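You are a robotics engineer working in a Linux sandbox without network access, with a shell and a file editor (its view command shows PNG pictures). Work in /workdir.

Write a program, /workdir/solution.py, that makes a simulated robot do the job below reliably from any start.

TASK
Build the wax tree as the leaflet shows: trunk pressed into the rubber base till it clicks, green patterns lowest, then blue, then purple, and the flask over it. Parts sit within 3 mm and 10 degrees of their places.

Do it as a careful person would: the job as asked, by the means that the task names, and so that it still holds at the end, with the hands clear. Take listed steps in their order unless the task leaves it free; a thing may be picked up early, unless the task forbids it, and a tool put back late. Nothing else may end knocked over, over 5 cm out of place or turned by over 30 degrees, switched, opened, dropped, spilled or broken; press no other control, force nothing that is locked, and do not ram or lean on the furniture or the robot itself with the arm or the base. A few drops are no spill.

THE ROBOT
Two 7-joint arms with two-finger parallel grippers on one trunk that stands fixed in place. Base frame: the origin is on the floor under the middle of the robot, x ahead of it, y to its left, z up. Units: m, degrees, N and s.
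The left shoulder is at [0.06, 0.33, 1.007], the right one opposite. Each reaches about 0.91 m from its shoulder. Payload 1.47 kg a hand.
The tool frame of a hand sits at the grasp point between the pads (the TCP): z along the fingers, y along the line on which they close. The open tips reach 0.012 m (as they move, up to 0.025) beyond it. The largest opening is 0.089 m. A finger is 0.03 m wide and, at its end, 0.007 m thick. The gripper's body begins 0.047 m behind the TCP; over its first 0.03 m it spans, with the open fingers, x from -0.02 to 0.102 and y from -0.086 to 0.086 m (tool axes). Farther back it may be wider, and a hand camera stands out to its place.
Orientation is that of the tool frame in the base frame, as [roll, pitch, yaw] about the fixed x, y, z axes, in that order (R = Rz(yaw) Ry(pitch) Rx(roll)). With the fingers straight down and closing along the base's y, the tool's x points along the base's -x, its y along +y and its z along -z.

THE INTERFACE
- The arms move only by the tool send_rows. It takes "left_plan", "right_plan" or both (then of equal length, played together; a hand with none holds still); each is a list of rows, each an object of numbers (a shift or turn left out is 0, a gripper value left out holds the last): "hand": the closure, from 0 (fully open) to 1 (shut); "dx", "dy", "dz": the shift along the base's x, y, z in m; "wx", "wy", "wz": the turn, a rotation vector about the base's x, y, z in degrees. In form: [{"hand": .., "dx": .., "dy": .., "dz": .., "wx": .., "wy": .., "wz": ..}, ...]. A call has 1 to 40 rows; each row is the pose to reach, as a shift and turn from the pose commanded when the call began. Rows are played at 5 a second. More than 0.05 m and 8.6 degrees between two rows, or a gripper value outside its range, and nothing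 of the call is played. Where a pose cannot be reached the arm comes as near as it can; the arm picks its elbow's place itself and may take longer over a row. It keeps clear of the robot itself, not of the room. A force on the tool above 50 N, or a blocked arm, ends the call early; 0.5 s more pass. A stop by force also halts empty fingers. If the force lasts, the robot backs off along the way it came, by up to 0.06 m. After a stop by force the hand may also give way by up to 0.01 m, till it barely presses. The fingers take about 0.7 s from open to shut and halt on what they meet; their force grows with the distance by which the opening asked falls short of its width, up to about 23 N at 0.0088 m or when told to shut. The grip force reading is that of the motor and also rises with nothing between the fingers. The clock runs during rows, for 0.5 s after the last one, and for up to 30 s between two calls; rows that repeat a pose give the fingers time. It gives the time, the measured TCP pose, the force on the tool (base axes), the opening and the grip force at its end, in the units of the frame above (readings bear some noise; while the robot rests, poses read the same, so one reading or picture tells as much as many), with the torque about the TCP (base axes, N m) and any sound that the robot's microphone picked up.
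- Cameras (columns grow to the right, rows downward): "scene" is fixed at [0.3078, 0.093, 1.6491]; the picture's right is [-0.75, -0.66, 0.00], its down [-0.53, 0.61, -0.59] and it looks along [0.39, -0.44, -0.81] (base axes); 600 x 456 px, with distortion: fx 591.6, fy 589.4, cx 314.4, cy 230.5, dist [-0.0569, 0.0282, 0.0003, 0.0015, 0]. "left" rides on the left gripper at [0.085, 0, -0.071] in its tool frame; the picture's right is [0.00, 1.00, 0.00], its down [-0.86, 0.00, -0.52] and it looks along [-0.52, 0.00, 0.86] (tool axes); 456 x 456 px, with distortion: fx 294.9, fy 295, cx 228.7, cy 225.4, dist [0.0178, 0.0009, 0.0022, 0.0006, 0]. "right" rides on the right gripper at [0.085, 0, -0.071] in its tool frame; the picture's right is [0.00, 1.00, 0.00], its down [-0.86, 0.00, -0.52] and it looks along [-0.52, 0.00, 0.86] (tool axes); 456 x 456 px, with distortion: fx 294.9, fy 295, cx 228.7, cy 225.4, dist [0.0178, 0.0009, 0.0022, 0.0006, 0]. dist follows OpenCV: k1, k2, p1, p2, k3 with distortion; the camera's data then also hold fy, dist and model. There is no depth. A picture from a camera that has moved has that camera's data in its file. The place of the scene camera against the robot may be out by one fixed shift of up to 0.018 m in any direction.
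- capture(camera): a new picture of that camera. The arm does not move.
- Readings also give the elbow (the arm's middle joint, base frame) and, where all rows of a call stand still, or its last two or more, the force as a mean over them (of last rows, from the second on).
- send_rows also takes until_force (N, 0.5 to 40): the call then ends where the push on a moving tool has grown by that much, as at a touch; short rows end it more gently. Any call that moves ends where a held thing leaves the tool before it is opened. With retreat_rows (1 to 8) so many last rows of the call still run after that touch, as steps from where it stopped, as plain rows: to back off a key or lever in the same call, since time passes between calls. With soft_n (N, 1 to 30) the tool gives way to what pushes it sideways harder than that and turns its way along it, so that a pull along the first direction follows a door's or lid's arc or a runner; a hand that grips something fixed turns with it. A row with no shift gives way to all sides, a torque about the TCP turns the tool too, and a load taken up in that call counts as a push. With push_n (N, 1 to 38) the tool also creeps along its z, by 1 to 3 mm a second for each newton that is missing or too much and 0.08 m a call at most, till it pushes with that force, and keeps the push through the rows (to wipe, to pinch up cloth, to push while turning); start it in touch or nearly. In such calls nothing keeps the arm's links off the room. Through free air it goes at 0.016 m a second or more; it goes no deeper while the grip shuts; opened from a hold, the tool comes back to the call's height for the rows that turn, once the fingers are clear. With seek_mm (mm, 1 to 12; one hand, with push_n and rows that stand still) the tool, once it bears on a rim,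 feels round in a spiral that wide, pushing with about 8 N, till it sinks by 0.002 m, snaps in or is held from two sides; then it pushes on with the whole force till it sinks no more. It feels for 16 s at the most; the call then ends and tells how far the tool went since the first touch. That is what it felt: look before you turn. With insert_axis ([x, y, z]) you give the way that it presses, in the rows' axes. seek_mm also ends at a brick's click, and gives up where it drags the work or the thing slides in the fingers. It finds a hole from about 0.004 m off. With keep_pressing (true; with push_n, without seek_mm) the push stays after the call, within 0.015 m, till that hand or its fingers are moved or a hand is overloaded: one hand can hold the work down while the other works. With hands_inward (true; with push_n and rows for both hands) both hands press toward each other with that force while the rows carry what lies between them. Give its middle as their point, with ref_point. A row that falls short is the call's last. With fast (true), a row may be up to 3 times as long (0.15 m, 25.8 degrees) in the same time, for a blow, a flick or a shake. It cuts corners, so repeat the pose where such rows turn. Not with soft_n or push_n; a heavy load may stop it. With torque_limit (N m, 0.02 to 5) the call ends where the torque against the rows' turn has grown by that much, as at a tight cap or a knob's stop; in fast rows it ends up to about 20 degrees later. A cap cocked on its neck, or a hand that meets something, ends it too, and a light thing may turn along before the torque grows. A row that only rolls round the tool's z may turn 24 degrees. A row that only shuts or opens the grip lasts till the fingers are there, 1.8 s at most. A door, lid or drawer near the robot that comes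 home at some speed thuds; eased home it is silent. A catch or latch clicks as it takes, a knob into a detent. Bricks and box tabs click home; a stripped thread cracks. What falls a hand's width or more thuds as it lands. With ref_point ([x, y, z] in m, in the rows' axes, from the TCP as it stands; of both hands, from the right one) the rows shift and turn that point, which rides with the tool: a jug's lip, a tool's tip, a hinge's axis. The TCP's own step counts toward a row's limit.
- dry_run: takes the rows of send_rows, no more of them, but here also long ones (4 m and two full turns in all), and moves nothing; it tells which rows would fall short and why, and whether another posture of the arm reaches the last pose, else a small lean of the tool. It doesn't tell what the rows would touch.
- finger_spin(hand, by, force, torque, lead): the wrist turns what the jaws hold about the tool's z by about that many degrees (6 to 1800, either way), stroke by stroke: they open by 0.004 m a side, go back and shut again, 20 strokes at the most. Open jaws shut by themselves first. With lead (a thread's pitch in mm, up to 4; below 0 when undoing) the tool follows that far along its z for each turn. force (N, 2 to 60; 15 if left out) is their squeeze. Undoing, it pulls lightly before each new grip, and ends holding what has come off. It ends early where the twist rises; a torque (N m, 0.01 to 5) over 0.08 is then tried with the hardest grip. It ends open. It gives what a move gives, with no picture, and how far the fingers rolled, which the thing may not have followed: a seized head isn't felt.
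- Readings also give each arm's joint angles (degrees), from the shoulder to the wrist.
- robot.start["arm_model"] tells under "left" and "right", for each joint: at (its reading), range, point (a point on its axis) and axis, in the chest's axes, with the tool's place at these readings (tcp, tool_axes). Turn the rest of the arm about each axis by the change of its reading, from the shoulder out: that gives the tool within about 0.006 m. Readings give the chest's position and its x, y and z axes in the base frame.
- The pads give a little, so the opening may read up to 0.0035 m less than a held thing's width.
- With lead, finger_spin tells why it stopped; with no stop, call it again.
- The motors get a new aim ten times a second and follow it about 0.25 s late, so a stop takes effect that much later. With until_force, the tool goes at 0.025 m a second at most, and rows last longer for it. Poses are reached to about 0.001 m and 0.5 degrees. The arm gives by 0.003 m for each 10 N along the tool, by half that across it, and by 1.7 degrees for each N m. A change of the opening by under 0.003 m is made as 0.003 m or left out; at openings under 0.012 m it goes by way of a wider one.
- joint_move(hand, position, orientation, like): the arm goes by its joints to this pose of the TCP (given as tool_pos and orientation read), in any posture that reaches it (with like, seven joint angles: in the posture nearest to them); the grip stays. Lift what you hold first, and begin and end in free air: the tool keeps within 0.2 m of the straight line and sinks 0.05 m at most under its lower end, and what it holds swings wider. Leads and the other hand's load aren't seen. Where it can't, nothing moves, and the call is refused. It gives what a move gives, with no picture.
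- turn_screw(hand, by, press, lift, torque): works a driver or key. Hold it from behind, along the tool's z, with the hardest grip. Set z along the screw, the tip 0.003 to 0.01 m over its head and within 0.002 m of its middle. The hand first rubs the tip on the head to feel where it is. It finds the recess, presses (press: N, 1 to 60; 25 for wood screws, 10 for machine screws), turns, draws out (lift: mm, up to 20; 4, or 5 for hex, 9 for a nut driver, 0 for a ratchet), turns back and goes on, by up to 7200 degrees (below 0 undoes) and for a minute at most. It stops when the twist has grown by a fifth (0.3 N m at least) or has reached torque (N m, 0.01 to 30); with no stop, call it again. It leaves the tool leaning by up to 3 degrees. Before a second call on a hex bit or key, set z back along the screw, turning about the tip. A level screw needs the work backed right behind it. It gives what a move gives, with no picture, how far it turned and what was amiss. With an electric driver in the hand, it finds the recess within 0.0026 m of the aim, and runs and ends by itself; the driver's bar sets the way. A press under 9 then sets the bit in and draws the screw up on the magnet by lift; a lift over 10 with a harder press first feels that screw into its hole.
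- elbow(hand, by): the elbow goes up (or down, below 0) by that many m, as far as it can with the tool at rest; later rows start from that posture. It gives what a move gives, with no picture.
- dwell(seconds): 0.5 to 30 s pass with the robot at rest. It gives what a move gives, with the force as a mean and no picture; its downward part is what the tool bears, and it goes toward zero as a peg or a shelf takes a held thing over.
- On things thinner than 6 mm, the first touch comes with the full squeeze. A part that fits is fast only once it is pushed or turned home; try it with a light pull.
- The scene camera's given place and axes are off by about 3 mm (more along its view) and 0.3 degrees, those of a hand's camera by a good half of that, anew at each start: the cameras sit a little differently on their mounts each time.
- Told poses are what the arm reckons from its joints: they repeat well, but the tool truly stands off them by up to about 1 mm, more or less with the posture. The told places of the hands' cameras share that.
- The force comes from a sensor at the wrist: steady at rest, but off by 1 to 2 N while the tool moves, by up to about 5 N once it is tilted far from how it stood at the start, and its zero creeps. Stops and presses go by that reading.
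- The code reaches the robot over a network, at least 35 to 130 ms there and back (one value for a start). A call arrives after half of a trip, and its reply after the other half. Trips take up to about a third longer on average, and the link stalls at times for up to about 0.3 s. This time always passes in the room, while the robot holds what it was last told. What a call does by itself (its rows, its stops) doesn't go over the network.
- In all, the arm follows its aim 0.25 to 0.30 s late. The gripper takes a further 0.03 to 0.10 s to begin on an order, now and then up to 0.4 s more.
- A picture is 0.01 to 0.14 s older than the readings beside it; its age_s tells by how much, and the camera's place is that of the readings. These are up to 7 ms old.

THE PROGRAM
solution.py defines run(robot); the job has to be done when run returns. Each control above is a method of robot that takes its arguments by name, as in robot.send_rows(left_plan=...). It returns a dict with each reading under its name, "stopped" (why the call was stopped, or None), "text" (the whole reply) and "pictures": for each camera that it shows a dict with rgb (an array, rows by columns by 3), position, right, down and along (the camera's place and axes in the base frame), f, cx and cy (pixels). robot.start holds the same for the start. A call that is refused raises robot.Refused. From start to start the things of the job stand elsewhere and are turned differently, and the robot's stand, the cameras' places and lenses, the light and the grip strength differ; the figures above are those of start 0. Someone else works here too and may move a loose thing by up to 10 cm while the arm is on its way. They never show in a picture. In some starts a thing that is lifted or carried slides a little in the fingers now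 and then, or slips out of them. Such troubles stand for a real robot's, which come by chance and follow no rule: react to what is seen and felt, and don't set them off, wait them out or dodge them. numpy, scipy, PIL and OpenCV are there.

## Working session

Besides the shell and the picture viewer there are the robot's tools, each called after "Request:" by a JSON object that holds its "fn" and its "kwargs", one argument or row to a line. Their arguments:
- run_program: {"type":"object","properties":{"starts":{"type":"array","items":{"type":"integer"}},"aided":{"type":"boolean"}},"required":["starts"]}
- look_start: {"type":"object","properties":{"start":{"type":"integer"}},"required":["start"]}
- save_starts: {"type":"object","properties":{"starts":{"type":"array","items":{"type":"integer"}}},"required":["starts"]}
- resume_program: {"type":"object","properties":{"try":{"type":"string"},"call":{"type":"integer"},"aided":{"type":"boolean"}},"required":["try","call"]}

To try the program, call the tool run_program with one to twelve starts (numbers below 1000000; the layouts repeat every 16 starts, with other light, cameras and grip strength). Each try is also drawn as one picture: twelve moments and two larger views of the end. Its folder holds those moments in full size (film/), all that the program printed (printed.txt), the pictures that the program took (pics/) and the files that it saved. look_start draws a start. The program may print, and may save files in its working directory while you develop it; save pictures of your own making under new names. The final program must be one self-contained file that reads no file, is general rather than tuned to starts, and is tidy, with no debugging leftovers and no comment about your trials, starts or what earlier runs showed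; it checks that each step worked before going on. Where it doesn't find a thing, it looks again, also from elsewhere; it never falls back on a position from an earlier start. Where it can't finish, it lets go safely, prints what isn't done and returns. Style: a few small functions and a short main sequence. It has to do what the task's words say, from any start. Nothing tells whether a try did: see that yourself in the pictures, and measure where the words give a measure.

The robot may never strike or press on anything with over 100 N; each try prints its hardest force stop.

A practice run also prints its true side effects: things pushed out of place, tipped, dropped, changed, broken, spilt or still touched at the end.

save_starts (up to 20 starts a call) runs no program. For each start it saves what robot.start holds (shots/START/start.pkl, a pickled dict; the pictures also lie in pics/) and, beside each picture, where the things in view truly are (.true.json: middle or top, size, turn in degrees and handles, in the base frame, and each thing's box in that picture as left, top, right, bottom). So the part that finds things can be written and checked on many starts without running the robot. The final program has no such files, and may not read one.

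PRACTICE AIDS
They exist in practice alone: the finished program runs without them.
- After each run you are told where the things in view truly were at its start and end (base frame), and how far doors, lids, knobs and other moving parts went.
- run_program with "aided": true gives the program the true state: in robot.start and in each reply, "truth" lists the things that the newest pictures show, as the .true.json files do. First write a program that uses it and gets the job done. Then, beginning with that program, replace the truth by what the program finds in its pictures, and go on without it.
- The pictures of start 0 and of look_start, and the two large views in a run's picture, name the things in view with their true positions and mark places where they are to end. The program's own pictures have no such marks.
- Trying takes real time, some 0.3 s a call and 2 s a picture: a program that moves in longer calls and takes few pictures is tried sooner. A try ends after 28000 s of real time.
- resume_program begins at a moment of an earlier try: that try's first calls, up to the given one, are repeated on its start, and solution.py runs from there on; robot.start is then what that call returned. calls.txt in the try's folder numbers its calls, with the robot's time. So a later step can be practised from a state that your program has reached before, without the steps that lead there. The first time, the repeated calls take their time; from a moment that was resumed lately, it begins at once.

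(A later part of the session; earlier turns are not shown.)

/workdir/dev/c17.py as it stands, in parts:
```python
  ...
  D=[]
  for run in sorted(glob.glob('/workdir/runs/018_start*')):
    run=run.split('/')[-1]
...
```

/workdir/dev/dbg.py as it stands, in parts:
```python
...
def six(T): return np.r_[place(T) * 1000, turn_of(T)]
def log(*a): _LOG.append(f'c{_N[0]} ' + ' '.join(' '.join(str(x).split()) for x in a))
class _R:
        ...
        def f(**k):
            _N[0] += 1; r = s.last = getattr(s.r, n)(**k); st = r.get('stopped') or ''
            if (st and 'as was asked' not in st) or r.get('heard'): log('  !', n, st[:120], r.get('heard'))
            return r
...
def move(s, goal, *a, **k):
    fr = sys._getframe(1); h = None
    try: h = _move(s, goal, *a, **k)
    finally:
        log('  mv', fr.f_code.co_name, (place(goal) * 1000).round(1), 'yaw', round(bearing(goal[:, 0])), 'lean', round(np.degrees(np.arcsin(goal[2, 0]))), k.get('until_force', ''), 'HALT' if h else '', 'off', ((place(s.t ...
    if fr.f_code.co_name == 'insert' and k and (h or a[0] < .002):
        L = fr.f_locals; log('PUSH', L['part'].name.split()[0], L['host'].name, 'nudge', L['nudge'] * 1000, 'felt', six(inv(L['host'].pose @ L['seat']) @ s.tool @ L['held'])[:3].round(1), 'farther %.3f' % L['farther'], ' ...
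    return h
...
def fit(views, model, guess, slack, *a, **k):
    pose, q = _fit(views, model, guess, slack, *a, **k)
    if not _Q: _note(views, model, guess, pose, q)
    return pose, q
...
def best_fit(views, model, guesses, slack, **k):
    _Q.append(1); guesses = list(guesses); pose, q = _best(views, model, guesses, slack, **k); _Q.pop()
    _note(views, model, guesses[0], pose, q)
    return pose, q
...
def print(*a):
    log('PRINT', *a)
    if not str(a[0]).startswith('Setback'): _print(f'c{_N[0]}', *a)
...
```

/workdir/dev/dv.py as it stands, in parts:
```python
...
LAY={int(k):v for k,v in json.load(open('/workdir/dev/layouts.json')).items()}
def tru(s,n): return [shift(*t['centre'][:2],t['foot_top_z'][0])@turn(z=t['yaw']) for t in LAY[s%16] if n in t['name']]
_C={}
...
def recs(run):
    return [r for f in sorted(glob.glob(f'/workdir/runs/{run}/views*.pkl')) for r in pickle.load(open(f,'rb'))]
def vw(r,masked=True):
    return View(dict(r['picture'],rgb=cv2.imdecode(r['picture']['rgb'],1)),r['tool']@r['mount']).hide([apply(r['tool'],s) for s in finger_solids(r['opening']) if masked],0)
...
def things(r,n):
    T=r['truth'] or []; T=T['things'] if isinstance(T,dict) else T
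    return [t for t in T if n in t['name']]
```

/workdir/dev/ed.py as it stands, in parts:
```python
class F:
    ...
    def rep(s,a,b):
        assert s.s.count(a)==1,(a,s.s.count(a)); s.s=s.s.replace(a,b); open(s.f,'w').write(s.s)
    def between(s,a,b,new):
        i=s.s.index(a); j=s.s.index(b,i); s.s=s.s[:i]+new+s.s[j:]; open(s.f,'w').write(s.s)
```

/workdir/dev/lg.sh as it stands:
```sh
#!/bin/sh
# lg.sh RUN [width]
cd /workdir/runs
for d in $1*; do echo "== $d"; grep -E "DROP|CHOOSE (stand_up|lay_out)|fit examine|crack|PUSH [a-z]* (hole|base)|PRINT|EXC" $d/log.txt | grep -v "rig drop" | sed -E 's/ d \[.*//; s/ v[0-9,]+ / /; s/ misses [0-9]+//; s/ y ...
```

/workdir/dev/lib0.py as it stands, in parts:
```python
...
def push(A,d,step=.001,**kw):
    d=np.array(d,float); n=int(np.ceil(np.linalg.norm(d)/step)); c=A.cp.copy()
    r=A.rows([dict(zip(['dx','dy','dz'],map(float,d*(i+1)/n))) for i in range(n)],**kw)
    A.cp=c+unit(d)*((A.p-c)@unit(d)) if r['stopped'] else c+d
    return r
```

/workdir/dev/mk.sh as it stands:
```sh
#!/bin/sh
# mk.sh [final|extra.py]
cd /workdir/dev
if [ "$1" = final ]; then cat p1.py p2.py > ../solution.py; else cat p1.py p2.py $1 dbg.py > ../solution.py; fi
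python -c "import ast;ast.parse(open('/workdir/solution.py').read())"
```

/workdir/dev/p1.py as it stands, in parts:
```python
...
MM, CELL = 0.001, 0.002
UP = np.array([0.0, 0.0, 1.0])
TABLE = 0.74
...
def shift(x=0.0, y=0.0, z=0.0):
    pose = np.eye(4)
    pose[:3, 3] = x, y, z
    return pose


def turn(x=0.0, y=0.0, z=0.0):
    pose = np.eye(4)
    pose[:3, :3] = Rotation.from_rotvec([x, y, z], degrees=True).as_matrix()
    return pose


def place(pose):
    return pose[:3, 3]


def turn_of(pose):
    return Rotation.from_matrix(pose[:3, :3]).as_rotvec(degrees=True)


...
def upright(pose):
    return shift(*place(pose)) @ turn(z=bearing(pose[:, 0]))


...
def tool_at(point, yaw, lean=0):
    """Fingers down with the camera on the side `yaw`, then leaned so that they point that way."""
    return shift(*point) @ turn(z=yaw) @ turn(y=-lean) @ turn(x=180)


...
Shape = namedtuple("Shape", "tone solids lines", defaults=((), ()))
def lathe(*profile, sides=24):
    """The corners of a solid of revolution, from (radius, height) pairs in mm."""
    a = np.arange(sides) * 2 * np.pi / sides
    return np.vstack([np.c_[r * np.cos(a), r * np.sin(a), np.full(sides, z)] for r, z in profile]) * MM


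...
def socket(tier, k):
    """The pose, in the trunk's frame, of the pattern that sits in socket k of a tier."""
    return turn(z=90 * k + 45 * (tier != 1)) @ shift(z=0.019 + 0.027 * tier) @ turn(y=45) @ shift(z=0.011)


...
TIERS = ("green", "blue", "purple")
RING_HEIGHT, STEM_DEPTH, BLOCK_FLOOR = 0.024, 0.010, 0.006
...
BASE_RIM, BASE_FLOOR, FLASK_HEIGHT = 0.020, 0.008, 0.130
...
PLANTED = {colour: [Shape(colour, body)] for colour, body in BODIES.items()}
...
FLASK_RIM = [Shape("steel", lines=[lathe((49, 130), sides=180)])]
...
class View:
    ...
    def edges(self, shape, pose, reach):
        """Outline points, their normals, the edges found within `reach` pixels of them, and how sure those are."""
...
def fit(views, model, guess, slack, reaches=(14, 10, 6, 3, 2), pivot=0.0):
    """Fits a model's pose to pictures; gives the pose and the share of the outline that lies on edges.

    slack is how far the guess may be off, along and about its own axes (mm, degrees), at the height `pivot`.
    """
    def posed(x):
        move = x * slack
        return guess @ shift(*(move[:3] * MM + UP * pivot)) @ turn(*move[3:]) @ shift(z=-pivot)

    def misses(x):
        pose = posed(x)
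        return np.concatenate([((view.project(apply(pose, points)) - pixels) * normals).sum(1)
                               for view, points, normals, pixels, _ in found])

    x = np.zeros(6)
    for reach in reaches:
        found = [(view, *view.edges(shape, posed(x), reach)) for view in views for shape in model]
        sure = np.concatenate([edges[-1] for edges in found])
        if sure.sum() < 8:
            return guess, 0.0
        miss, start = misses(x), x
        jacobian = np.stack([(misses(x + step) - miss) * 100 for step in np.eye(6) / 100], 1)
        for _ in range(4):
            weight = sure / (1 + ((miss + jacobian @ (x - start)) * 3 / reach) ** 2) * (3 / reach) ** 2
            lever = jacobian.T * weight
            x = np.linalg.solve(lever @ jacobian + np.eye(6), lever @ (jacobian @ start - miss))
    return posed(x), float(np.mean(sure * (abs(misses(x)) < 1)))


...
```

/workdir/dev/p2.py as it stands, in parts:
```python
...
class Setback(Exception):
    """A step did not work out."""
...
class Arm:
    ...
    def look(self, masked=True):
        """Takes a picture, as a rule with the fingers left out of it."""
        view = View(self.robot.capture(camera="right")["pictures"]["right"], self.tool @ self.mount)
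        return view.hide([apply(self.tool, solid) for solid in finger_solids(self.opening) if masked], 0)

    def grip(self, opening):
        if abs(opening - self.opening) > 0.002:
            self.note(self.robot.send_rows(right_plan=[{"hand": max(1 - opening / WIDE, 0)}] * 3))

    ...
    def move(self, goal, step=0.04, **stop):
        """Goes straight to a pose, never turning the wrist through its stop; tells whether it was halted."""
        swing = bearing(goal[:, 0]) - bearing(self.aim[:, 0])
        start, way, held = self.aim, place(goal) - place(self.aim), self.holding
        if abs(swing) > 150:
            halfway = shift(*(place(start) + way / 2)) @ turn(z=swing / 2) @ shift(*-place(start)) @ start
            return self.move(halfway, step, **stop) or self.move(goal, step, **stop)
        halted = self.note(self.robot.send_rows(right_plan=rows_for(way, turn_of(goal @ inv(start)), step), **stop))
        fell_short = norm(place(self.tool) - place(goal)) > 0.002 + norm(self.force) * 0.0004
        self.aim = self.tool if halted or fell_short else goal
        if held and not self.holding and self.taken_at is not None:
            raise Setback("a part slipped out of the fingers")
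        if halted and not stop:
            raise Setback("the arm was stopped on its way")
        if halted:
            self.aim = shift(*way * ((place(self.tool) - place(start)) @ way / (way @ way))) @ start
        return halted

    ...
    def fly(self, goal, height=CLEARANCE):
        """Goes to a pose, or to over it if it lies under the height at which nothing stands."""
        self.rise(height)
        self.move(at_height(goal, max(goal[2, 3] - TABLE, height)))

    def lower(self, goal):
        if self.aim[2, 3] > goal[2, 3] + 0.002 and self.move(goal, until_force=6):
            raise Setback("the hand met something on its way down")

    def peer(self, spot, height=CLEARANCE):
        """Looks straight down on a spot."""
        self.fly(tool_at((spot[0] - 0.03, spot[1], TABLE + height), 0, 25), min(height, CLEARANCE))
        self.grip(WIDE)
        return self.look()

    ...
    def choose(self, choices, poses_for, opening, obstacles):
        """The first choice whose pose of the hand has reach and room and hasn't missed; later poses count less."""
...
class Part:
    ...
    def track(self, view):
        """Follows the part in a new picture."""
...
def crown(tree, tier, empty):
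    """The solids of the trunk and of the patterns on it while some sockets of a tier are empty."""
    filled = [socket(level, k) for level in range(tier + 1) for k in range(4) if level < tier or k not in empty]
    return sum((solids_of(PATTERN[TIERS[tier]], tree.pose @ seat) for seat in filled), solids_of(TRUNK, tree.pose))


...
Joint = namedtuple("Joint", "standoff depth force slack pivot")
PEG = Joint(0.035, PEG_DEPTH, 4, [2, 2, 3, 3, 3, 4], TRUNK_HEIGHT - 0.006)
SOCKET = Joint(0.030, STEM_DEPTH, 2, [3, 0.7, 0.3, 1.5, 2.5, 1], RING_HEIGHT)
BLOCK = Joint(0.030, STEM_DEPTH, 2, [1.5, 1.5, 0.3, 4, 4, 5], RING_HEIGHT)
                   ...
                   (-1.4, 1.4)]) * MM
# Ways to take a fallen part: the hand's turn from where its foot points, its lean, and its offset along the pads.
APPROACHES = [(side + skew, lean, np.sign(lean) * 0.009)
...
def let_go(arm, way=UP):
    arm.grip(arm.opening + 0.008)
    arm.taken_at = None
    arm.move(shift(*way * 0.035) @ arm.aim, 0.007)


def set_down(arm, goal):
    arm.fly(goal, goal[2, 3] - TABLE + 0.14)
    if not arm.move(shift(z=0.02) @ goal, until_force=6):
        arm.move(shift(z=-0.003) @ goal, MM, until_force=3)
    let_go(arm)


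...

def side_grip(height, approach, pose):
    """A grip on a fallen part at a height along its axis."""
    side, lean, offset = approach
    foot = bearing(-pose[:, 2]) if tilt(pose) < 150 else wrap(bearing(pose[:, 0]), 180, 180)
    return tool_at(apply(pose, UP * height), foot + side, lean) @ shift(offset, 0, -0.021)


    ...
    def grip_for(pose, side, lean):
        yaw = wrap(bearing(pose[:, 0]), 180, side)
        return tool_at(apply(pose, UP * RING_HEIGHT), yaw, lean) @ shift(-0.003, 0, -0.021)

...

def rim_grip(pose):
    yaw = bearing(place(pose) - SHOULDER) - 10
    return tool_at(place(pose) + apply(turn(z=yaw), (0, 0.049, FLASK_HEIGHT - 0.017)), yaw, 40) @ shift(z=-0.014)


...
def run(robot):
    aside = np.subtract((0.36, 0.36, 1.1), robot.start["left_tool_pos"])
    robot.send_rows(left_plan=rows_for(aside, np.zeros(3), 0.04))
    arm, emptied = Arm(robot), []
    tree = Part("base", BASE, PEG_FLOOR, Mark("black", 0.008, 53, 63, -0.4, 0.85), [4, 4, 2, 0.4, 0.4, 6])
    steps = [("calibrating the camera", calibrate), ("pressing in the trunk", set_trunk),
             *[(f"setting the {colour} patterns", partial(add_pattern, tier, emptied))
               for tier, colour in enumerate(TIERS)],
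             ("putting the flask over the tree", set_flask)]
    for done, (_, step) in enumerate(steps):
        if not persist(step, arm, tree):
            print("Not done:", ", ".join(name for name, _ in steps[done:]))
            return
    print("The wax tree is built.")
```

View /workdir/v/m.png

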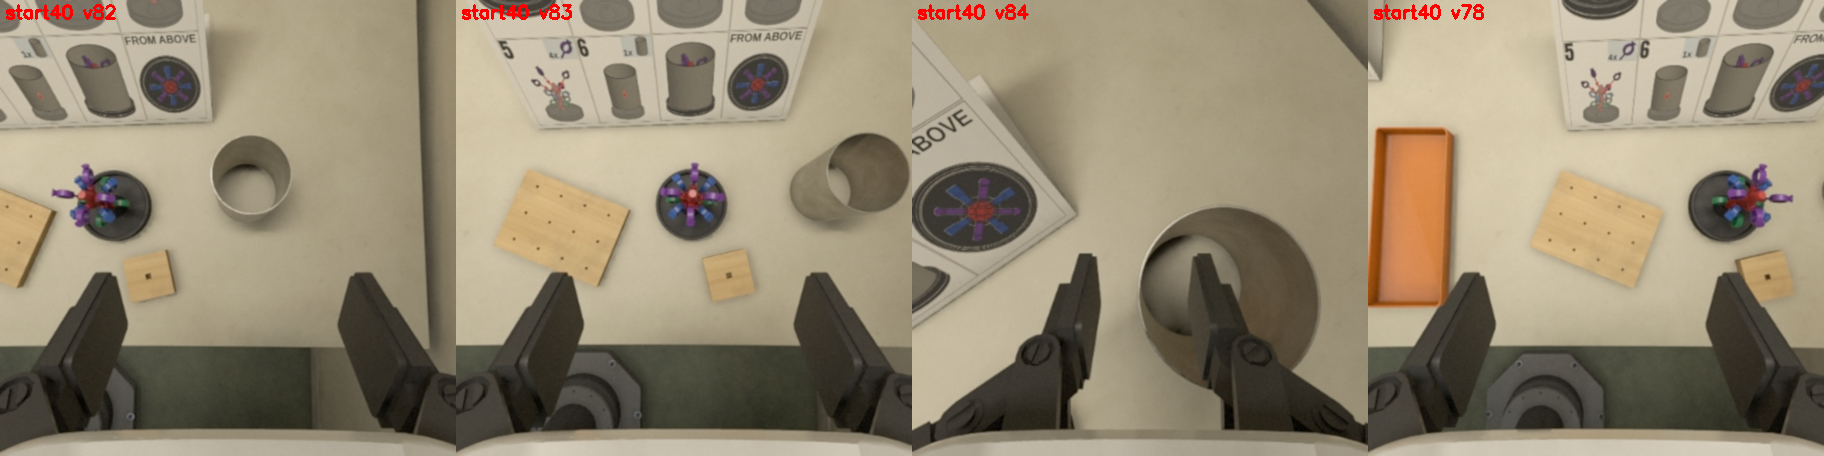

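```bash
cd /workdir/dev; cat > c20.py <<'E'
from dv import *
for run in sorted(glob.glob('/workdir/runs/018_start*')):
    run=run.split('/')[-1]; o=[]
    for i,r in enumerate(recs(run)):
        if not any(m[0]=='steel' for f in r['fits'] for m in f[0]): continue
        t=things(r,'flask')
        if not t or r['opening']<.02: continue
        t=t[0]; T=shift(*t['centre'][:2],t['foot_top_z'][0]); v=vw(r)
        P,N,E,s=v.edges(FLASK_RIM[0],T,4)
        if len(P)<120: continue
        res=[fit([v],[Shape('steel',lines=[lathe((R,130),sides=180)])],T,[8,8,0,0,0,0],(6,4,2,2))[1] for R in (47.5,48,48.5,49,49.5,50)]
        o.append('%s'%('S' if r['tool'][2,3]>1.1 else 'n')+' '.join('%2.0f'%(q*99) for q in res))
    print(run[9:],' | '.join(o))
print(t)
E
python c20.py | cut -c1-200
```

```text
36 S43 74 98 99 99 88 | n45 50 55 89 89 77 | n41 36 45 99 99 42
37 S97 98 96 96 53 46 | S54 64 80 80 80 74 | n45 53 75 93 89 76 | n36 47 99 99 46 39
38 S41 70 95 94 93 55 | n40 45 59 91 84 85 | n31 37 61 99 60 37
39 S78 98 98 97 89 46 | S48 71 87 87 82 64 | n45 51 70 95 80 76 | n32 41 99 99 59 39
40 S51 95 96 95 78 52 | S53 53 62 83 82 81 | S51 96 96 95 85 54 | S52 56 72 90 90 89 | S52 96 96 96 73 50 | S53 53 65 83 83 81 | n40 42 53 75 88 93 | n34 40 74 99 79 39
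41 S67 92 93 92 66 49 | S58 88 89 89 75 60 | n47 55 70 90 82 84 | n36 40 99 99 78 39
42 S47 85 96 97 97 54 | n47 49 59 92 81 79 | n32 39 76 99 58 37
43 
44 S42 54 86 95 94 92 | S64 76 89 99 99 91 | n43 46 56 91 89 77 | n42 33 40 99 99 47
45 S63 84 98 96 78 47 | n41 44 64 93 77 75 | n33 39 70 99 65 37
46 S42 53 93 94 93 76 | n45 48 54 91 89 75 | n33 34 45 99 99 42
47 S53 96 96 96 81 50 | S57 62 84 83 83 81 | n42 48 64 92 90 85 | n33 40 67 99 82 39
{'name': 'casting flask', 'centre': [0.712, -0.376, 0.813], 'size': [0.102, 0.102, 0.13], 'yaw': -98.0, 'tilt': 0, 'foot_top_z': [0.748, 0.878]}
```

```bash
cd /workdir/dev; cat rig.py; cat ed.py; cat lg2.sh
```

```text
# ================= test rig: lets parts fall on the way (development builds only)
RIG = dict(p=1.0, trunk=0, flask=0, stop=1, seed=4, greens=3)
_S = dict(armed=True, placed=0, rng=None, dropped=set())
_insert = insert
class _Stop(Exception): pass
def _rig_insert(arm, part, joint, host, seat=np.eye(4)):
    if _S['rng'] is None: _S['rng'] = np.random.default_rng([RIG['seed'], int(abs(arm.robot.start['pictures']['right']['f'] * 1e4)), int(abs(arm.robot.start['right_tool_pos'][1] * 1e5))])
    rng = _S['rng']; kind = part.name.split()[-1]
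    go = _S['armed'] and ('green' not in part.name or _S['placed'] == 3) and rng.random() < RIG['p'] if joint is SOCKET else kind in RIG and kind not in _S['dropped'] and RIG[kind]
    if go:
        _S['dropped'].add(kind); _S['n'] = _S.get('n', 0) + (joint is SOCKET); _S['armed'] = joint is not SOCKET or _S['n'] < RIG['greens'] and 'green' in part.name; _S['goes'] = 0
        h = 0.14 + norm(place(part.in_hand)); arm.rise(h)
        goal = at_height(host.pose @ seat @ shift(z=joint.standoff) @ inv(part.in_hand), h)
        spin = turn_of(goal @ inv(arm.aim)) * (abs(bearing(goal[:, 0]) - bearing(arm.aim[:, 0])) < 150)
        rows = rows_for(place(goal) - place(arm.aim), spin, 0.04); rows += rows[-1:] * 3
        i = int(rng.integers(0, min(7, len(rows) - 4))); rows = rows[:i + 4]; rows[i] = dict(rows[i], hand=1 - (arm.opening + .012) / WIDE)
        arm.note(arm.robot.send_rows(right_plan=rows)); arm.aim = arm.tool; arm.grip(0)
        log('DROP', part.name, (place(arm.tool) * 1000).round())
        raise Setback('rig drop')
    _insert(arm, part, joint, host, seat)
    if joint is SOCKET: _S['armed'] = True; _S['placed'] += 1
insert = _rig_insert
_add = add_pattern; _ORIG = {}
_sight = Part.sightings
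def _sightings(s, arm):
    first = s.mark.tone in TIERS and s.mark.tone not in _ORIG
    for view, spot in _sight(s, arm):
        if first: _ORIG[s.mark.tone] = [p for p in view.spots(s.mark.tone, .03, 2, 17) if stretch(p) < .79][:4]; first = False
        if _S['armed'] or s.mark.tone == 'green' or all(norm(spot - p) > .012 for p in _ORIG.get(s.mark.tone, [])): yield view, spot
Part.sightings = _sightings
_tp = take_pattern
def take_pattern(arm, tree, p):
    _tp(arm, tree, p); _ORIG[p.mark.tone] = [q for q in _ORIG[p.mark.tone] if norm((q - place(p.pose))[:2]) > .012]
if not RIG['flask']: set_flask = lambda *a: True
def add_pattern(*a):
    _S['goes'] = _S.get('goes', 0) + 1
    if _S['placed'] >= (RIG['stop'] if a[0] else 4) or _S['goes'] > 7: log('PRINT tier end', _S['placed']); _S['placed'] = _S['goes'] = 0; _S['armed'] = True; return True
    return _add(*a)
class F:
    def __init__(s,f): s.f=f; s.s=open(f).read()
    def rep(s,a,b):
        assert s.s.count(a)==1,(a,s.s.count(a)); s.s=s.s.replace(a,b); open(s.f,'w').write(s.s)
    def between(s,a,b,new):
        i=s.s.index(a); j=s.s.index(b,i); s.s=s.s[:i]+new+s.s[j:]; open(s.f,'w').write(s.s)
#!/bin/sh
./lg.sh $1 140 | grep -vE "PUSH trunk|pics" | sed -E 's/Setback: /! /; s/ pattern//; s/ nudge//; s/ (green|blue|purple) q/ q/; s/PUSH [a-z]+ /P /; s/ open [0-9]+ reach -?[0-9]+//; s/ felt \[.* (-?[0-9.]+) ?\]/ h \1/; s/stand_up/SU/; s/lay_out/LO/; s/\.[0-9]? / /g; s/P (hole|base) \[[^]]*\] h/\1/; s/ yaw//; s/ lean//; s/ at / /' | awk '/==|DROP/{printf "\n%s", $0; next} {c=$1; $1=""; printf " |%s%s", ($2=="EX"?" "c:""), $0} END{print ""}'
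```

```bash
cd /workdir/dev; cat > e30.py <<'E'
from ed import F
f=F('p1.py')
f.rep("(misses(x + step) - miss) * 100 for step in np.eye(6) / 100]","(misses(x + step) - miss) * 1e5 for step in np.eye(6) / 1e5]")
f=F('p2.py')
f.between("SOCKET = Joint(","# Ways to take",'''SOCKET = Joint(0.030, STEM_DEPTH, 2, [5, 0.7, 5, 1.5, 5, 1], RING_HEIGHT)
BLOCK = Joint(0.030, STEM_DEPTH, 2, [0.7, 0.7, 0.7, 1, 1, 2], RING_HEIGHT)
SKIRT = Joint(0.130, BASE_RIM - BASE_FLOOR, 4, [3, 3, 2, 2, 2, 0], FLASK_HEIGHT)
NUDGES = np.vstack([np.zeros((2, 2)), lathe((1.3, 0), (2.6, 0), sides=6)[:, :2]])
''')
f.between("def set_down(","def side_grip(",'''def push(arm, goal, force, within):
    """Pushes toward a pose, again where the held part catches, till it bears within some way of it or won't go on."""
    for _ in range(3):
        if not arm.move(goal, 0.0005, until_force=force):
            return False
        if norm(place(arm.tool) - place(goal)) < within:
            return True
    return False


def set_down(arm, goal):
    arm.fly(goal, goal[2, 3] - TABLE + 0.14)
    if not arm.move(shift(z=0.016) @ goal, until_force=6):
        push(arm, shift(z=-0.003) @ goal, 3, 0.008)
    let_go(arm)


def aim(arm, part, joint, host):
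    """Follows the held part and its host in a new picture; gives the camera's line of sight to the part's foot."""
    view, reckoned = arm.look(masked=joint is not BLOCK), arm.tool @ part.in_hand
    pose, score = fit([view], part.model, reckoned, joint.slack, (20, 14, 10, 6, 3, 2), joint.pivot)
    if score < 0.3:
        raise Setback(f"the {part.name} sits badly in the fingers")
    sight = place(pose - view.camera) / norm(place(pose - view.camera))
    if joint is SOCKET:
        pose = shift(*sight * (place(reckoned - pose) @ sight)) @ pose
    part.in_hand = inv(arm.tool) @ pose
    host.track(view)
    return sight


def feel_tip(arm, pattern, mouth, sight):
    """Dips a pattern into a socket's mouth along the line of sight: only a touch tells how far off its tip is."""
    arm.move(shift(*sight * -0.009) @ mouth, 0.008)
    arm.move(shift(*sight * 0.011) @ mouth, 0.0005, until_force=1.5)
    early = 0.0015 - place(arm.tool - mouth) @ sight
    pattern.in_hand = inv(arm.tool) @ shift(*sight * early * (abs(early) > 0.004)) @ arm.tool @ pattern.in_hand
    arm.taken_at = pattern.pose @ inv(pattern.in_hand)


def insert(arm, part, joint, host, seat=np.eye(4)):
    """Brings the held part over its seat, a pose in the host's frame, and pushes it in along its axis."""
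    def tool_for(height, nudge=(0, 0)):
        return host.pose @ seat @ shift(*nudge, height) @ inv(part.in_hand)

    grasp = part.in_hand
    arm.fly(tool_for(joint.standoff), 0.14 + norm(place(grasp)))
    if joint is not BLOCK:
        host.track(arm.look())
    arm.lower(tool_for(joint.standoff))
    for nudge in NUDGES:
        sight = aim(arm, part, joint, host)
        if joint is SOCKET:
            feel_tip(arm, part, tool_for(joint.depth), sight)
        else:
            arm.move(tool_for(joint.standoff - 0.005, nudge))
        slid = joint is SOCKET and norm(place(part.in_hand - grasp)) > 0.0045
        blocked = slid or arm.move(tool_for(joint.depth + 0.004, nudge), 0.005, until_force=joint.force + 1)
        if not blocked and push(arm, tool_for(-0.005, nudge), joint.force, 0.005 + joint.depth / 2):
            return
        arm.move(tool_for(joint.standoff, nudge), 0.008)
        if slid:
            raise Setback(f"the {part.name} slid in the fingers")
    raise Setback(f"the {part.name} won't go in")


''')
f.rep("def rim_grip(pose):",'''def rolled_patterns(arm, tree):
    """The seats of the patterns that have rolled about their stems, and which way each went."""
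    views = [arm.peer(place(tree.pose)[:2] + aside) for aside in ((0, 0.1), (-0.1, 0), (0, -0.1))]
    for tier, k in product(range(3), range(4)):
        seat = tree.pose @ socket(tier, k) @ turn(y=4)
        guesses = [seat @ turn(z=roll) for roll in (0, 45, -45)]
        pose, _ = best_fit(views, PLANTED[TIERS[tier]], guesses, [1, 1, 1, 2, 2, 15], reaches=(4, 3, 2))
        roll = turn_of(inv(seat) @ pose)[2]
        if abs(roll) > 20:
            yield seat, np.sign(roll)


def straighten(arm, tree, wary):
    """Turns rolled patterns back by stroking down their outer edges with one pad."""
    for _ in range(3):
        rolled = list(rolled_patterns(arm, tree))
        if not rolled:
            return True
        for seat, way in rolled:
            frame = upright(seat @ shift(z=RING_HEIGHT))
            tools = [frame @ tool_at((0.006, -0.009 * way, -0.009), 90 - 90 * side, -side * lean)
                     @ shift(0.015 * side, 0, -0.024) for lean in (25, 0) for side in (-1, 1)]
            with suppress(Setback):
                tool = arm.choose(tools, lambda tool: [tool], 0.03, np.vstack(crown(tree, 2, ())))
                above = shift(*frame[:3, 1] * 0.009 * way + UP * 0.012) @ tool
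                arm.fly(above)
                arm.grip(0.03)
                arm.lower(above)
                arm.move(tool, MM, until_force=2)
                arm.move(shift(z=-0.012) @ above, 0.003)
    print("Not done: a pattern may still sit rolled about its stem.")
    return True


def rim_grip(pose):''')
f.rep('''             ("putting the flask over the tree", set_flask)]''','''             ("straightening the patterns", straighten), ("putting the flask over the tree", set_flask)]''')
f=F('dbg.py')
f.between("    if fr.f_code.co_name == 'insert' and k","    return h",'''    if fr.f_code.co_name == 'push' and fr.f_back.f_code.co_name == 'insert':
        L = fr.f_back.f_locals; log('PUSH', L['part'].name.split()[0], L['host'].name, 'nudge', (L['nudge'] * 1000).round(1), 'felt', six(inv(L['host'].pose @ L['seat']) @ s.tool @ L['part'].in_hand)[:3].round(1), 'farther 0', 'hand', six(inv(L['grasp']) @ L['part'].in_hand).round(1))
    if fr.f_code.co_name == 'feel_tip' and k:
        L = fr.f_locals; log('FEEL %.1f' % (place(s.tool - L['mouth']) @ L['sight'] * 1000), h)
''')
E
python e30.py; cat > rig2.py <<'E'


# ================= test rig: false grips and rolled rings (development builds only)
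RIG = dict(slides=(1, 6, 9), rolls=(2, 4, 5, 10, 11), seed=1)
_S = dict(placed=0, rng=None, slid=set())
def _rng(arm):
    if _S['rng'] is None: _S['rng'] = np.random.default_rng([RIG['seed'], int(abs(arm.robot.start['pictures']['right']['f'] * 1e4))])
    return _S['rng']
_take = take
def take(arm, part, grip_for, *a, **k):
    if 'pattern' in part.name and _S['placed'] in RIG['slides'] and _S['placed'] not in _S['slid']:
        _S['slid'].add(_S['placed']); r = _rng(arm); ang = r.uniform(0, 6.28); d = r.uniform(.003, .009); th = r.uniform(-6, 6)
        off = shift(d * np.cos(ang), 0, d * np.sin(ang) + .021) @ turn(y=th) @ shift(z=-.021); log('PRINT RIG slide %.1f %.1f %.0f' % (-d * np.cos(ang) * 1e3, -d * np.sin(ang) * 1e3, -th))
        _take(arm, part, lambda p: grip_for(p) @ off, *a, **k); part.in_hand = off @ part.in_hand; arm.taken_at = arm.taken_at @ inv(off)
    else: _take(arm, part, grip_for, *a, **k)
_insert = insert
def _rig_insert(arm, part, joint, host, seat=np.eye(4)):
    _insert(arm, part, joint, host, seat)
    if joint is SOCKET:
        if _S['placed'] in RIG['rolls']:
            a = _rng(arm).choice([-45, -32, 32, 45]); S = arm.aim @ part.in_hand; log('PRINT RIG roll', a)
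            arm.taken_at = None; arm.grip(arm.opening + .008); arm.move(S @ shift(z=.008) @ inv(part.in_hand), .004); arm.grip(0)
            arm.move(S @ shift(z=.008) @ turn(z=a) @ inv(part.in_hand), .001, until_force=3)
        _S['placed'] += 1
insert = _rig_insert
E
./mk.sh rig2.py
```

```text
(no output)
```

Request:
{"fn": "run_program", "kwargs": {
  "starts": [36,38,42,44,45,46],
  "aided": true
}}

```text
start 36: the program ran to its end; ended at 2279 s after 1251 calls; force stops 0; side effects: none; picture: runs/019_start36/film.png
truly, at the start (base frame, m): rubber sprue base middle [0.688, -0.374, 0.752], turned -56.0 degrees; wax band pattern middle [0.6, -0.072, 0.763], turned -102.0 degrees; wax band pattern middle [0.592, -0.114, 0.763], turned -102.0 degrees; wax band pattern middle [0.583, -0.155, 0.763], turned -102.0 degrees; wax band pattern middle [0.575, -0.196, 0.763], turned -102.0 degrees; wax signet pattern middle [0.645, -0.082, 0.764], turned -102.0 degrees; wax signet pattern middle [0.637, -0.123, 0.764], turned -102.0 degrees; wax signet pattern middle [0.628, -0.164, 0.764], turned -102.0 degrees; wax signet pattern middle [0.62, -0.205, 0.764], turned -102.0 degrees; wax bezel pattern middle [0.69, -0.091, 0.766], turned -102.0 degrees; wax bezel pattern middle [0.682, -0.132, 0.766], turned -102.0 degrees; wax bezel pattern middle [0.673, -0.173, 0.766], turned -102.0 degrees; wax bezel pattern middle [0.665, -0.214, 0.766], turned -102.0 degrees; casting flask middle [0.68, -0.67, 0.805], turned -67.0 degrees; wax sprue trunk middle [0.599, -0.549, 0.801], turned -93.0 degrees; trunk holder middle [0.599, -0.549, 0.75], turned -93.0 degrees
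truly, at the end (base frame, m): rubber sprue base middle [0.695, -0.38, 0.752], turned 128.0 degrees; wax band pattern middle [0.674, -0.378, 0.791], turned 124.0 degrees; wax band pattern middle [0.697, -0.359, 0.791], turned 88.0 degrees; wax band pattern middle [0.717, -0.382, 0.791], turned 4.0 degrees; wax band pattern middle [0.694, -0.401, 0.791], turned -88.0 degrees; wax signet pattern middle [0.682, -0.362, 0.819], turned 130.0 degrees; wax signet pattern middle [0.713, -0.367, 0.819], turned 27.0 degrees; wax signet pattern middle [0.71, -0.397, 0.819], turned -40.0 degrees; wax signet pattern middle [0.678, -0.394, 0.819], turned 50.0 degrees; wax bezel pattern middle [0.673, -0.377, 0.847], turned 106.0 degrees; wax bezel pattern middle [0.698, -0.357, 0.847], turned 95.0 degrees; wax bezel pattern middle [0.719, -0.382, 0.846], turned 5.0 degrees; wax bezel pattern middle [0.693, -0.403, 0.846], turned -146.0 degrees; casting flask middle [0.696, -0.38, 0.813], turned -88.0 degrees; wax sprue trunk middle [0.695, -0.38, 0.806], turned 128.0 degrees; trunk holder middle [0.599, -0.549, 0.75], turned -93.0 degrees
c1198 Not done: a pattern may still sit rolled about its stem.
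c1251 The wax tree is built.
c1251 pics 260 setbacks 9 real s 3175

start 38: the program ran to its end; ended at 1480 s after 765 calls; force stops 0; side effects: none; picture: runs/019_start38/film.png
truly, at the start (base frame, m): rubber sprue base middle [0.665, -0.365, 0.752], turned -122.0 degrees; wax band pattern middle [0.662, -0.084, 0.763], turned -98.0 degrees; wax band pattern middle [0.656, -0.126, 0.763], turned -98.0 degrees; wax band pattern middle [0.65, -0.167, 0.763], turned -98.0 degrees; wax band pattern middle [0.645, -0.209, 0.763], turned -98.0 degrees; wax signet pattern middle [0.708, -0.09, 0.764], turned -98.0 degrees; wax signet pattern middle [0.702, -0.132, 0.764], turned -98.0 degrees; wax signet pattern middle [0.696, -0.174, 0.764], turned -98.0 degrees; wax signet pattern middle [0.69, -0.215, 0.764], turned -98.0 degrees; wax bezel pattern middle [0.753, -0.097, 0.766], turned -98.0 degrees; wax bezel pattern middle [0.747, -0.138, 0.766], turned -98.0 degrees; wax bezel pattern middle [0.741, -0.18, 0.766], turned -98.0 degrees; wax bezel pattern middle [0.736, -0.222, 0.766], turned -98.0 degrees; casting flask middle [0.768, -0.66, 0.805], turned -127.0 degrees; wax sprue trunk middle [0.72, -0.514, 0.801], turned -59.0 degrees; scrap tray middle [0.695, 0.1, 0.754], turned -90.0 degrees
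truly, at the end (base frame, m): rubber sprue base middle [0.669, -0.365, 0.752], turned -143.0 degrees; wax band pattern middle [0.668, -0.387, 0.791], turned -147.0 degrees; wax band pattern middle [0.672, -0.344, 0.791], turned 78.0 degrees; wax band pattern middle [0.648, -0.363, 0.791], turned 4.0 degrees; wax signet pattern middle [0.656, -0.348, 0.819], turned -47.0 degrees; wax signet pattern middle [0.687, -0.352, 0.819], turned 26.0 degrees; wax signet pattern middle [0.652, -0.379, 0.819], turned -154.0 degrees; wax signet pattern middle [0.683, -0.383, 0.819], turned -64.0 degrees; wax bezel pattern middle [0.667, -0.388, 0.846], turned 34.0 degrees; wax bezel pattern middle [0.693, -0.368, 0.846], turned 4.0 degrees; wax bezel pattern middle [0.672, -0.342, 0.846], turned 94.0 degrees; wax bezel pattern middle [0.646, -0.363, 0.846], turned 124.0 degrees; casting flask middle [0.67, -0.365, 0.813], turned -152.0 degrees; wax sprue trunk middle [0.669, -0.365, 0.806], turned -52.0 degrees; trunk holder middle [0.719, -0.515, 0.75], turned -59.0 degrees; pattern block middle [0.698, -0.153, 0.748], turned -98.0 degrees
c711 Not done: a pattern may still sit rolled about its stem.
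c765 The wax tree is built.
c765 pics 142 setbacks 5 real s 2132

start 42: the program ran to its end; ended at 2176 s after 1152 calls; force stops 0; side effects: tr bezel2 broken; picture: runs/019_start42/film.png
truly, at the start (base frame, m): rubber sprue base middle [0.682, -0.415, 0.752], turned -83.0 degrees; wax band pattern middle [0.649, -0.112, 0.763], turned -106.0 degrees; wax band pattern middle [0.638, -0.152, 0.763], turned -106.0 degrees; wax band pattern middle [0.627, -0.193, 0.763], turned -106.0 degrees; wax band pattern middle [0.615, -0.233, 0.763], turned -106.0 degrees; wax signet pattern middle [0.694, -0.125, 0.764], turned -106.0 degrees; wax signet pattern middle [0.682, -0.165, 0.764], turned -106.0 degrees; wax signet pattern middle [0.671, -0.205, 0.764], turned -106.0 degrees; wax signet pattern middle [0.659, -0.246, 0.764], turned -106.0 degrees; wax bezel pattern middle [0.738, -0.137, 0.766], turned -106.0 degrees; wax bezel pattern middle [0.726, -0.178, 0.766], turned -106.0 degrees; wax bezel pattern middle [0.715, -0.218, 0.766], turned -106.0 degrees; wax bezel pattern middle [0.704, -0.258, 0.766], turned -106.0 degrees; casting flask middle [0.778, -0.649, 0.805], turned -58.0 degrees; wax sprue trunk middle [0.594, -0.593, 0.801], turned -65.0 degrees; scrap tray middle [0.695, 0.1, 0.754], turned -90.0 degrees
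truly, at the end (base frame, m): rubber sprue base middle [0.686, -0.423, 0.752], turned 125.0 degrees; wax band pattern middle [0.683, -0.445, 0.791], turned -89.0 degrees; wax band pattern middle [0.665, -0.42, 0.791], turned 121.0 degrees; wax band pattern middle [0.69, -0.402, 0.791], turned -112.0 degrees; wax band pattern middle [0.708, -0.426, 0.791], turned 1.0 degrees; wax signet pattern middle [0.705, -0.411, 0.819], turned 23.0 degrees; wax signet pattern middle [0.699, -0.442, 0.819], turned -63.0 degrees; wax signet pattern middle [0.674, -0.405, 0.819], turned -47.0 degrees; wax signet pattern middle [0.668, -0.436, 0.819], turned -157.0 degrees; wax bezel pattern middle [0.683, -0.446, 0.846], turned -149.0 degrees; wax bezel pattern middle [0.664, -0.419, 0.847], turned 118.0 degrees; wax bezel pattern middle [0.69, -0.401, 0.846], turned -4.0 degrees; wax bezel pattern middle [0.709, -0.427, 0.846], turned 0.0 degrees; casting flask middle [0.687, -0.424, 0.813], turned -85.0 degrees; wax sprue trunk middle [0.686, -0.423, 0.806], turned 125.0 degrees; trunk holder middle [0.594, -0.593, 0.75], turned -65.0 degrees
c1127 Not done: a pattern may still sit rolled about its stem.
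c1152 The wax tree is built.
c1152 pics 228 setbacks 7 real s 2865

start 44: the program ran to its end; ended at 1738 s after 1087 calls; force stops 0; side effects: none; picture: runs/019_start44/film.png
truly, at the start (base frame, m): rubber sprue base middle [0.667, -0.41, 0.752], turned -93.0 degrees; wax band pattern middle [0.556, -0.138, 0.763], turned -79.0 degrees; wax band pattern middle [0.564, -0.179, 0.763], turned -79.0 degrees; wax band pattern middle [0.572, -0.221, 0.763], turned -79.0 degrees; wax band pattern middle [0.58, -0.262, 0.763], turned -79.0 degrees; wax signet pattern middle [0.601, -0.13, 0.764], turned -79.0 degrees; wax signet pattern middle [0.609, -0.171, 0.764], turned -79.0 degrees; wax signet pattern middle [0.617, -0.212, 0.764], turned -79.0 degrees; wax signet pattern middle [0.625, -0.253, 0.764], turned -79.0 degrees; wax bezel pattern middle [0.646, -0.121, 0.766], turned -79.0 degrees; wax bezel pattern middle [0.654, -0.162, 0.766], turned -79.0 degrees; wax bezel pattern middle [0.662, -0.203, 0.766], turned -79.0 degrees; wax bezel pattern middle [0.67, -0.245, 0.766], turned -79.0 degrees; casting flask middle [0.839, -0.642, 0.805], turned -62.0 degrees; wax sprue trunk middle [0.665, -0.57, 0.801], turned -128.0 degrees; pattern block middle [0.613, -0.191, 0.748], turned -79.0 degrees
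truly, at the end (base frame, m): rubber sprue base middle [0.674, -0.416, 0.752], turned 126.0 degrees; wax band pattern middle [0.653, -0.413, 0.791], turned 106.0 degrees; wax band pattern middle [0.672, -0.437, 0.791], turned -88.0 degrees; wax band pattern middle [0.677, -0.395, 0.791], turned 92.0 degrees; wax band pattern middle [0.696, -0.419, 0.791], turned -20.0 degrees; wax signet pattern middle [0.657, -0.429, 0.819], turned -133.0 degrees; wax signet pattern middle [0.692, -0.403, 0.819], turned 87.0 degrees; wax signet pattern middle [0.688, -0.434, 0.819], turned 9.0 degrees; wax signet pattern middle [0.661, -0.398, 0.819], turned -42.0 degrees; wax bezel pattern middle [0.652, -0.412, 0.847], turned 109.0 degrees; wax bezel pattern middle [0.678, -0.393, 0.846], turned -88.0 degrees; wax bezel pattern middle [0.698, -0.419, 0.846], turned 3.0 degrees; wax bezel pattern middle [0.671, -0.439, 0.847], turned -160.0 degrees; casting flask middle [0.839, -0.642, 0.805], turned -62.0 degrees; wax sprue trunk middle [0.674, -0.416, 0.806], turned 126.0 degrees; trunk holder middle [0.665, -0.57, 0.75], turned -128.0 degrees
c1087 Not done: setting the purple patterns, straightening the patterns, putting the flask over the tree
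c1087 pics 334 setbacks 14 real s 2395

start 45: the program ran to its end; ended at 2341 s after 1471 calls; force stops 0; side effects: none; picture: runs/019_start45/film.png
truly, at the start (base frame, m): rubber sprue base middle [0.744, -0.357, 0.752], turned -85.0 degrees; wax band pattern middle [0.62, -0.103, 0.763], turned -84.0 degrees; wax band pattern middle [0.625, -0.144, 0.763], turned -84.0 degrees; wax band pattern middle [0.63, -0.186, 0.763], turned -84.0 degrees; wax band pattern middle [0.634, -0.228, 0.763], turned -84.0 degrees; wax signet pattern middle [0.666, -0.097, 0.764], turned -84.0 degrees; wax signet pattern middle [0.671, -0.139, 0.764], turned -84.0 degrees; wax signet pattern middle [0.675, -0.181, 0.764], turned -84.0 degrees; wax signet pattern middle [0.68, -0.223, 0.764], turned -84.0 degrees; wax bezel pattern middle [0.712, -0.092, 0.766], turned -84.0 degrees; wax bezel pattern middle [0.716, -0.134, 0.766], turned -84.0 degrees; wax bezel pattern middle [0.721, -0.176, 0.766], turned -84.0 degrees; wax bezel pattern middle [0.726, -0.218, 0.766], turned -84.0 degrees; casting flask middle [0.844, -0.521, 0.805], turned -81.0 degrees; wax sprue trunk middle [0.581, -0.479, 0.801], turned -129.0 degrees; trunk holder middle [0.581, -0.479, 0.75], turned -129.0 degrees
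truly, at the end (base frame, m): rubber sprue base middle [0.716, -0.359, 0.752], turned 19.0 degrees; wax band pattern middle [0.696, -0.35, 0.791], turned 162.0 degrees; wax band pattern middle [0.725, -0.34, 0.791], turned 0.0 degrees; wax band pattern middle [0.735, -0.368, 0.791], turned 143.0 degrees; wax band pattern middle [0.707, -0.378, 0.791], turned -106.0 degrees; wax signet pattern middle [0.723, -0.38, 0.819], turned -6.0 degrees; wax signet pattern middle [0.601, -0.577, 0.752], turned -98.0 degrees; wax signet pattern middle [0.695, -0.367, 0.819], turned -96.0 degrees; wax signet pattern middle [0.737, -0.352, 0.819], turned 16.0 degrees; wax bezel pattern middle [0.711, -0.093, 0.766], turned -83.0 degrees; wax bezel pattern middle [0.716, -0.134, 0.766], turned -83.0 degrees; wax bezel pattern middle [0.721, -0.176, 0.766], turned -83.0 degrees; wax bezel pattern middle [0.726, -0.218, 0.766], turned -83.0 degrees; casting flask middle [0.844, -0.521, 0.805], turned -81.0 degrees; wax sprue trunk middle [0.716, -0.359, 0.806], turned 19.0 degrees; trunk holder middle [0.581, -0.479, 0.75], turned -129.0 degrees
c1471 Not done: setting the blue patterns, setting the purple patterns, straightening the patterns, putting the flask over the tree
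c1471 pics 321 setbacks 13 real s 3051

start 46: the program ran to its end; ended at 1481 s after 774 calls; force stops 0; side effects: none; picture: runs/019_start46/film.png
truly, at the start (base frame, m): rubber sprue base middle [0.668, -0.403, 0.752], turned -119.0 degrees; wax band pattern middle [0.68, -0.088, 0.763], turned -125.0 degrees; wax band pattern middle [0.656, -0.122, 0.763], turned -125.0 degrees; wax band pattern middle [0.632, -0.156, 0.763], turned -125.0 degrees; wax band pattern middle [0.608, -0.191, 0.763], turned -125.0 degrees; wax signet pattern middle [0.718, -0.114, 0.764], turned -125.0 degrees; wax signet pattern middle [0.694, -0.149, 0.764], turned -125.0 degrees; wax signet pattern middle [0.67, -0.183, 0.764], turned -125.0 degrees; wax signet pattern middle [0.645, -0.217, 0.764], turned -125.0 degrees; wax bezel pattern middle [0.755, -0.141, 0.766], turned -125.0 degrees; wax bezel pattern middle [0.731, -0.175, 0.766], turned -125.0 degrees; wax bezel pattern middle [0.707, -0.209, 0.766], turned -125.0 degrees; wax bezel pattern middle [0.683, -0.244, 0.766], turned -125.0 degrees; casting flask middle [0.802, -0.664, 0.805], turned -101.0 degrees; wax sprue trunk middle [0.602, -0.539, 0.801], turned -89.0 degrees; trunk holder middle [0.602, -0.539, 0.75], turned -89.0 degrees
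truly, at the end (base frame, m): rubber sprue base middle [0.674, -0.404, 0.752], turned -142.0 degrees; wax band pattern middle [0.672, -0.426, 0.791], turned 26.0 degrees; wax band pattern middle [0.696, -0.406, 0.791], turned 4.0 degrees; wax band pattern middle [0.676, -0.383, 0.791], turned 94.0 degrees; wax band pattern middle [0.653, -0.402, 0.791], turned 161.0 degrees; wax signet pattern middle [0.66, -0.387, 0.819], turned 139.0 degrees; wax signet pattern middle [0.692, -0.391, 0.819], turned 47.0 degrees; wax signet pattern middle [0.656, -0.418, 0.819], turned 26.0 degrees; wax signet pattern middle [0.688, -0.422, 0.819], turned -59.0 degrees; wax bezel pattern middle [0.677, -0.381, 0.846], turned -32.0 degrees; wax bezel pattern middle [0.651, -0.402, 0.846], turned -176.0 degrees; wax bezel pattern middle [0.672, -0.428, 0.846], turned -86.0 degrees; wax bezel pattern middle [0.697, -0.408, 0.846], turned 42.0 degrees; casting flask middle [0.675, -0.404, 0.813], turned -125.0 degrees; wax sprue trunk middle [0.674, -0.404, 0.806], turned -142.0 degrees; trunk holder middle [0.602, -0.539, 0.75], turned -89.0 degrees
c728 Not done: a pattern may still sit rolled about its stem.
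c774 The wax tree is built.
c774 pics 165 setbacks 4 real s 2207
```

```bash
cd /workdir/dev; cat > l3.py <<'E'
import re,glob,sys
for f in sorted(glob.glob(f'/workdir/runs/{sys.argv[1]}*/log.txt')):
    o=[]
    for l in open(f):
        w=l.split()
        if len(w)<2: continue
        if w[1]=='FEEL': o.append('~'+w[2]+('' if w[3]=='True' else '?'))
        elif w[1]=='PUSH': o.append((w[2][0] if w[3]=='base' else 'H')+'%.0f'%float(re.search(r'felt \[(.*?)\]',l)[1].split()[2]))
        elif w[1]=='PRINT' and 'pics' not in l:
            t=re.sub(r'Setback: |the |pattern |green |blue |purple | in the fingers|RIG | on its way| where it was| can be found','',' '.join(w[2:]))[:24]; o.append('[%s %s]'%(w[0][1:],t))
        elif w[1]=='DROP': o.append('\n  DROP'+w[0])
        elif w[1]=='!' and 'snap' not in l: o.append('{%s %s}'%(w[0],' '.join(w[3:])[:25]))
        elif w[1]=='CHOOSE' and w[2] in('lay_out','drag_clear'): o.append(w[2][:3].upper())
    s=' '.join(o); s=re.sub(r'((?:[Hgbpf]-?\d+ ){4})(?:[Hgbpf]-?\d+ ){3,}([Hgbpf]-?\d+)',lambda m:m[1]+'..%d.. '%len(m[0].split())+m[2],s)
    print(f.split('/')[3][9:]+':',s)
E
python l3.py 019 | cut -c1-1000
```

```text
36: t2 ~2.6 g-0 [87 slide 5.6 0.4 4] ~7.1 [104 slid] H8 H8 H8 H11 ..42.. H12 [243 won't go in] {c249 thud} ~1.7 g8 g8 g1 ~0.7 g2 [320 roll -32] DRA [374 was hemmed in] DRA [407 was hemmed in] [423 no can be found] DRA [455 was hemmed in] [471 no can be found] LAY H3 ~2.7 g-1 ~0.2 b2 [637 roll 45] ~2.9 b-1 [681 roll 45] [694 slide 4.7 -0.3 6] {c704 stopped in row 7 (right h} [704 a part slipped out of fi] ~2.6 b-1 LAY H2 ~4.0 b9 b-2 ~4.2 p-1 [930 slide 2.9 -3.1 -2] ~8.9 [947 slid] ~2.9 p0 ~2.8 p-0 [1024 roll -45] H5 ~4.2 p-2 [1101 roll -45] [1198 Not done: a may still si] f13 f13 f13 f14 ..13.. f3 [1251 The wax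 tree is built.]
38: t2 ~1.2 g1 [73 slide 5.6 0.4 4] ~5.8 [89 slid] ~2.1 g-0 ~0.3 g10 g10 g9 ~0.6 g10 g2 [187 roll -32] ~1.6 g1 [256 fingers didn't get patte] ~1.7 b1 [282 roll 45] ~0.8 b9 b8 b1 [328 roll 45] [341 slide 4.7 -0.3 6] ~6.3 [357 slid] ~1.7 b1 ~1.1 b1 ~1.4 p2 [496 slide 2.9 -3.1 -2] ~4.1 p-2 ~1.7 p1 [540 roll -45] ~-3.5 [576 slid] ~0.4 p2 [619 roll -45] [711 Not done: a may still si] {c723 stopped in row 5 (right h} [723 a part slipped out of fi] f14 f14 f14 f14 f14 f14 f2 [765 The wax tree is built.]
42: t2 ~2.0 g0 [86 slide 5.6 0.4 4] ~6.2 [102 slid] ~1.6 g1 ~1.9 g-0 [177 roll -32] ~1.9 g0 ~1.7 b1 [258 roll 45] ~-10.3 [287 slid] ~1.5 b1 [340 roll 45] [361 slide 4.7 -0.3 6] ~5.7 [378 slid] ~1.4 b1 LAY LAY H1 ~0.5 b3 ~1.4 p1 [630 slide 2.9 -3.1 -2] ~5.6 p1 ~1.7 p1 [674 roll -45] ~-13.0 [704 slid] [767 fingers didn't get patte] H3 {c855 crack} ~-12.0 [857 slid] H12 H11 H11 H0 ~1.8 p8 p1 [960 roll -45] [1009 no can be found] [1127 Not done: a may still si] f2 [1152 The wax tree is built.]
44: t2 ~2.6 g-1 [86 slide 5.6 0.4 4] ~7.2 [103 slid] ~2.6 g-1 ~2.6 g-0 [179 roll -32] ~2.4 g-1 ~2.7 b-0 [261 roll 45] ~2.9 b-1 [305 roll 45] [318 slide 4.7 -0.3 6] ~10.1 [334 slid] ~3.1 b10 b-1 ~2.5 b-0 ~2.8 p0 [474 slide 2.9 -3.1 -2] ~6.0 [491 slid] ~2.0 p1 ~2.5 p8 p0 [569 roll -45] ~2.4 p1 [608 roll -45] [657 no can be found] [699 no can be found] [741 no can be found] [783 no can be found] [825 no can be found] [867 no can be found] [909 no can be found] [960 no can be found] [1002 no can be found] [1044 no can be found] [1086 no can be found] [1087 Not done: setting patter]
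45: t2 ~2.4 g-0 [87 slide 5.6 0.4 4] ~6.7 [104 slid] ~2.0 g8 g0 ~1.9 g0 [180 roll -32] ~2.1 g8 g-0 ~1.7 b1 [263 roll 45] ~2.1 b0 [307 roll 45] [320 slide 4.7 -0.3 6] ~7.2 [336 slid] ~2.2 b0 LAY LAY H53 H13 H9 H9 ..17.. H6 [544 hole is no longer] H107 H80 H66 H56 H48 H44 [614 hole is no longer] H112 H95 H83 H56 H28 H16 H12 [690 hole is no longer] H64 H45 H36 H30 ..14.. H24 [799 won't go in] H107 H90 H73 H59 ..11.. H29 [894 hole is no longer] H106 H82 H63 H50 ..12.. H28 [994 hole is no longer] H109 H80 H61 H50 ..10.. H30 [1084 hole is no longer] H78 H54 H42 H36 ..14.. H23 [1193 won't go in] H109 H79 H61 H49 ..11.. H27 [1288 hole is no longer] H111 H83 H64 H53 H44 H38 [1359 hole is no longer] H109 H92 H69 H54 ..13.. H29 [1464 hole is no longer] [1471 Not done: setting patter]
46: t2 ~3.0 g-1 [74 slide 5.6 0.4 4] ~6.8 [90 slid] ~2.1 g0 ~2.7 g-1 [180 roll -32] ~3.0 g-1 ~2.2 b0 [247 roll 45] ~2.3 b-0 [290 roll 45] [303 slide 4.7 -0.3 6] ~9.5 [319 slid] ~2.3 b-1 ~0.2 b2 [471 no can be found] ~3.0 p1 [517 slide 2.9 -3.1 -2] ~6.3 [533 slid] ~2.2 p1 ~2.8 p0 [607 roll -45] ~2.8 p0 [646 roll -45] [728 Not done: a may still si] f12 f12 f12 f12 ..10.. f2 [774 The wax tree is built.]
```

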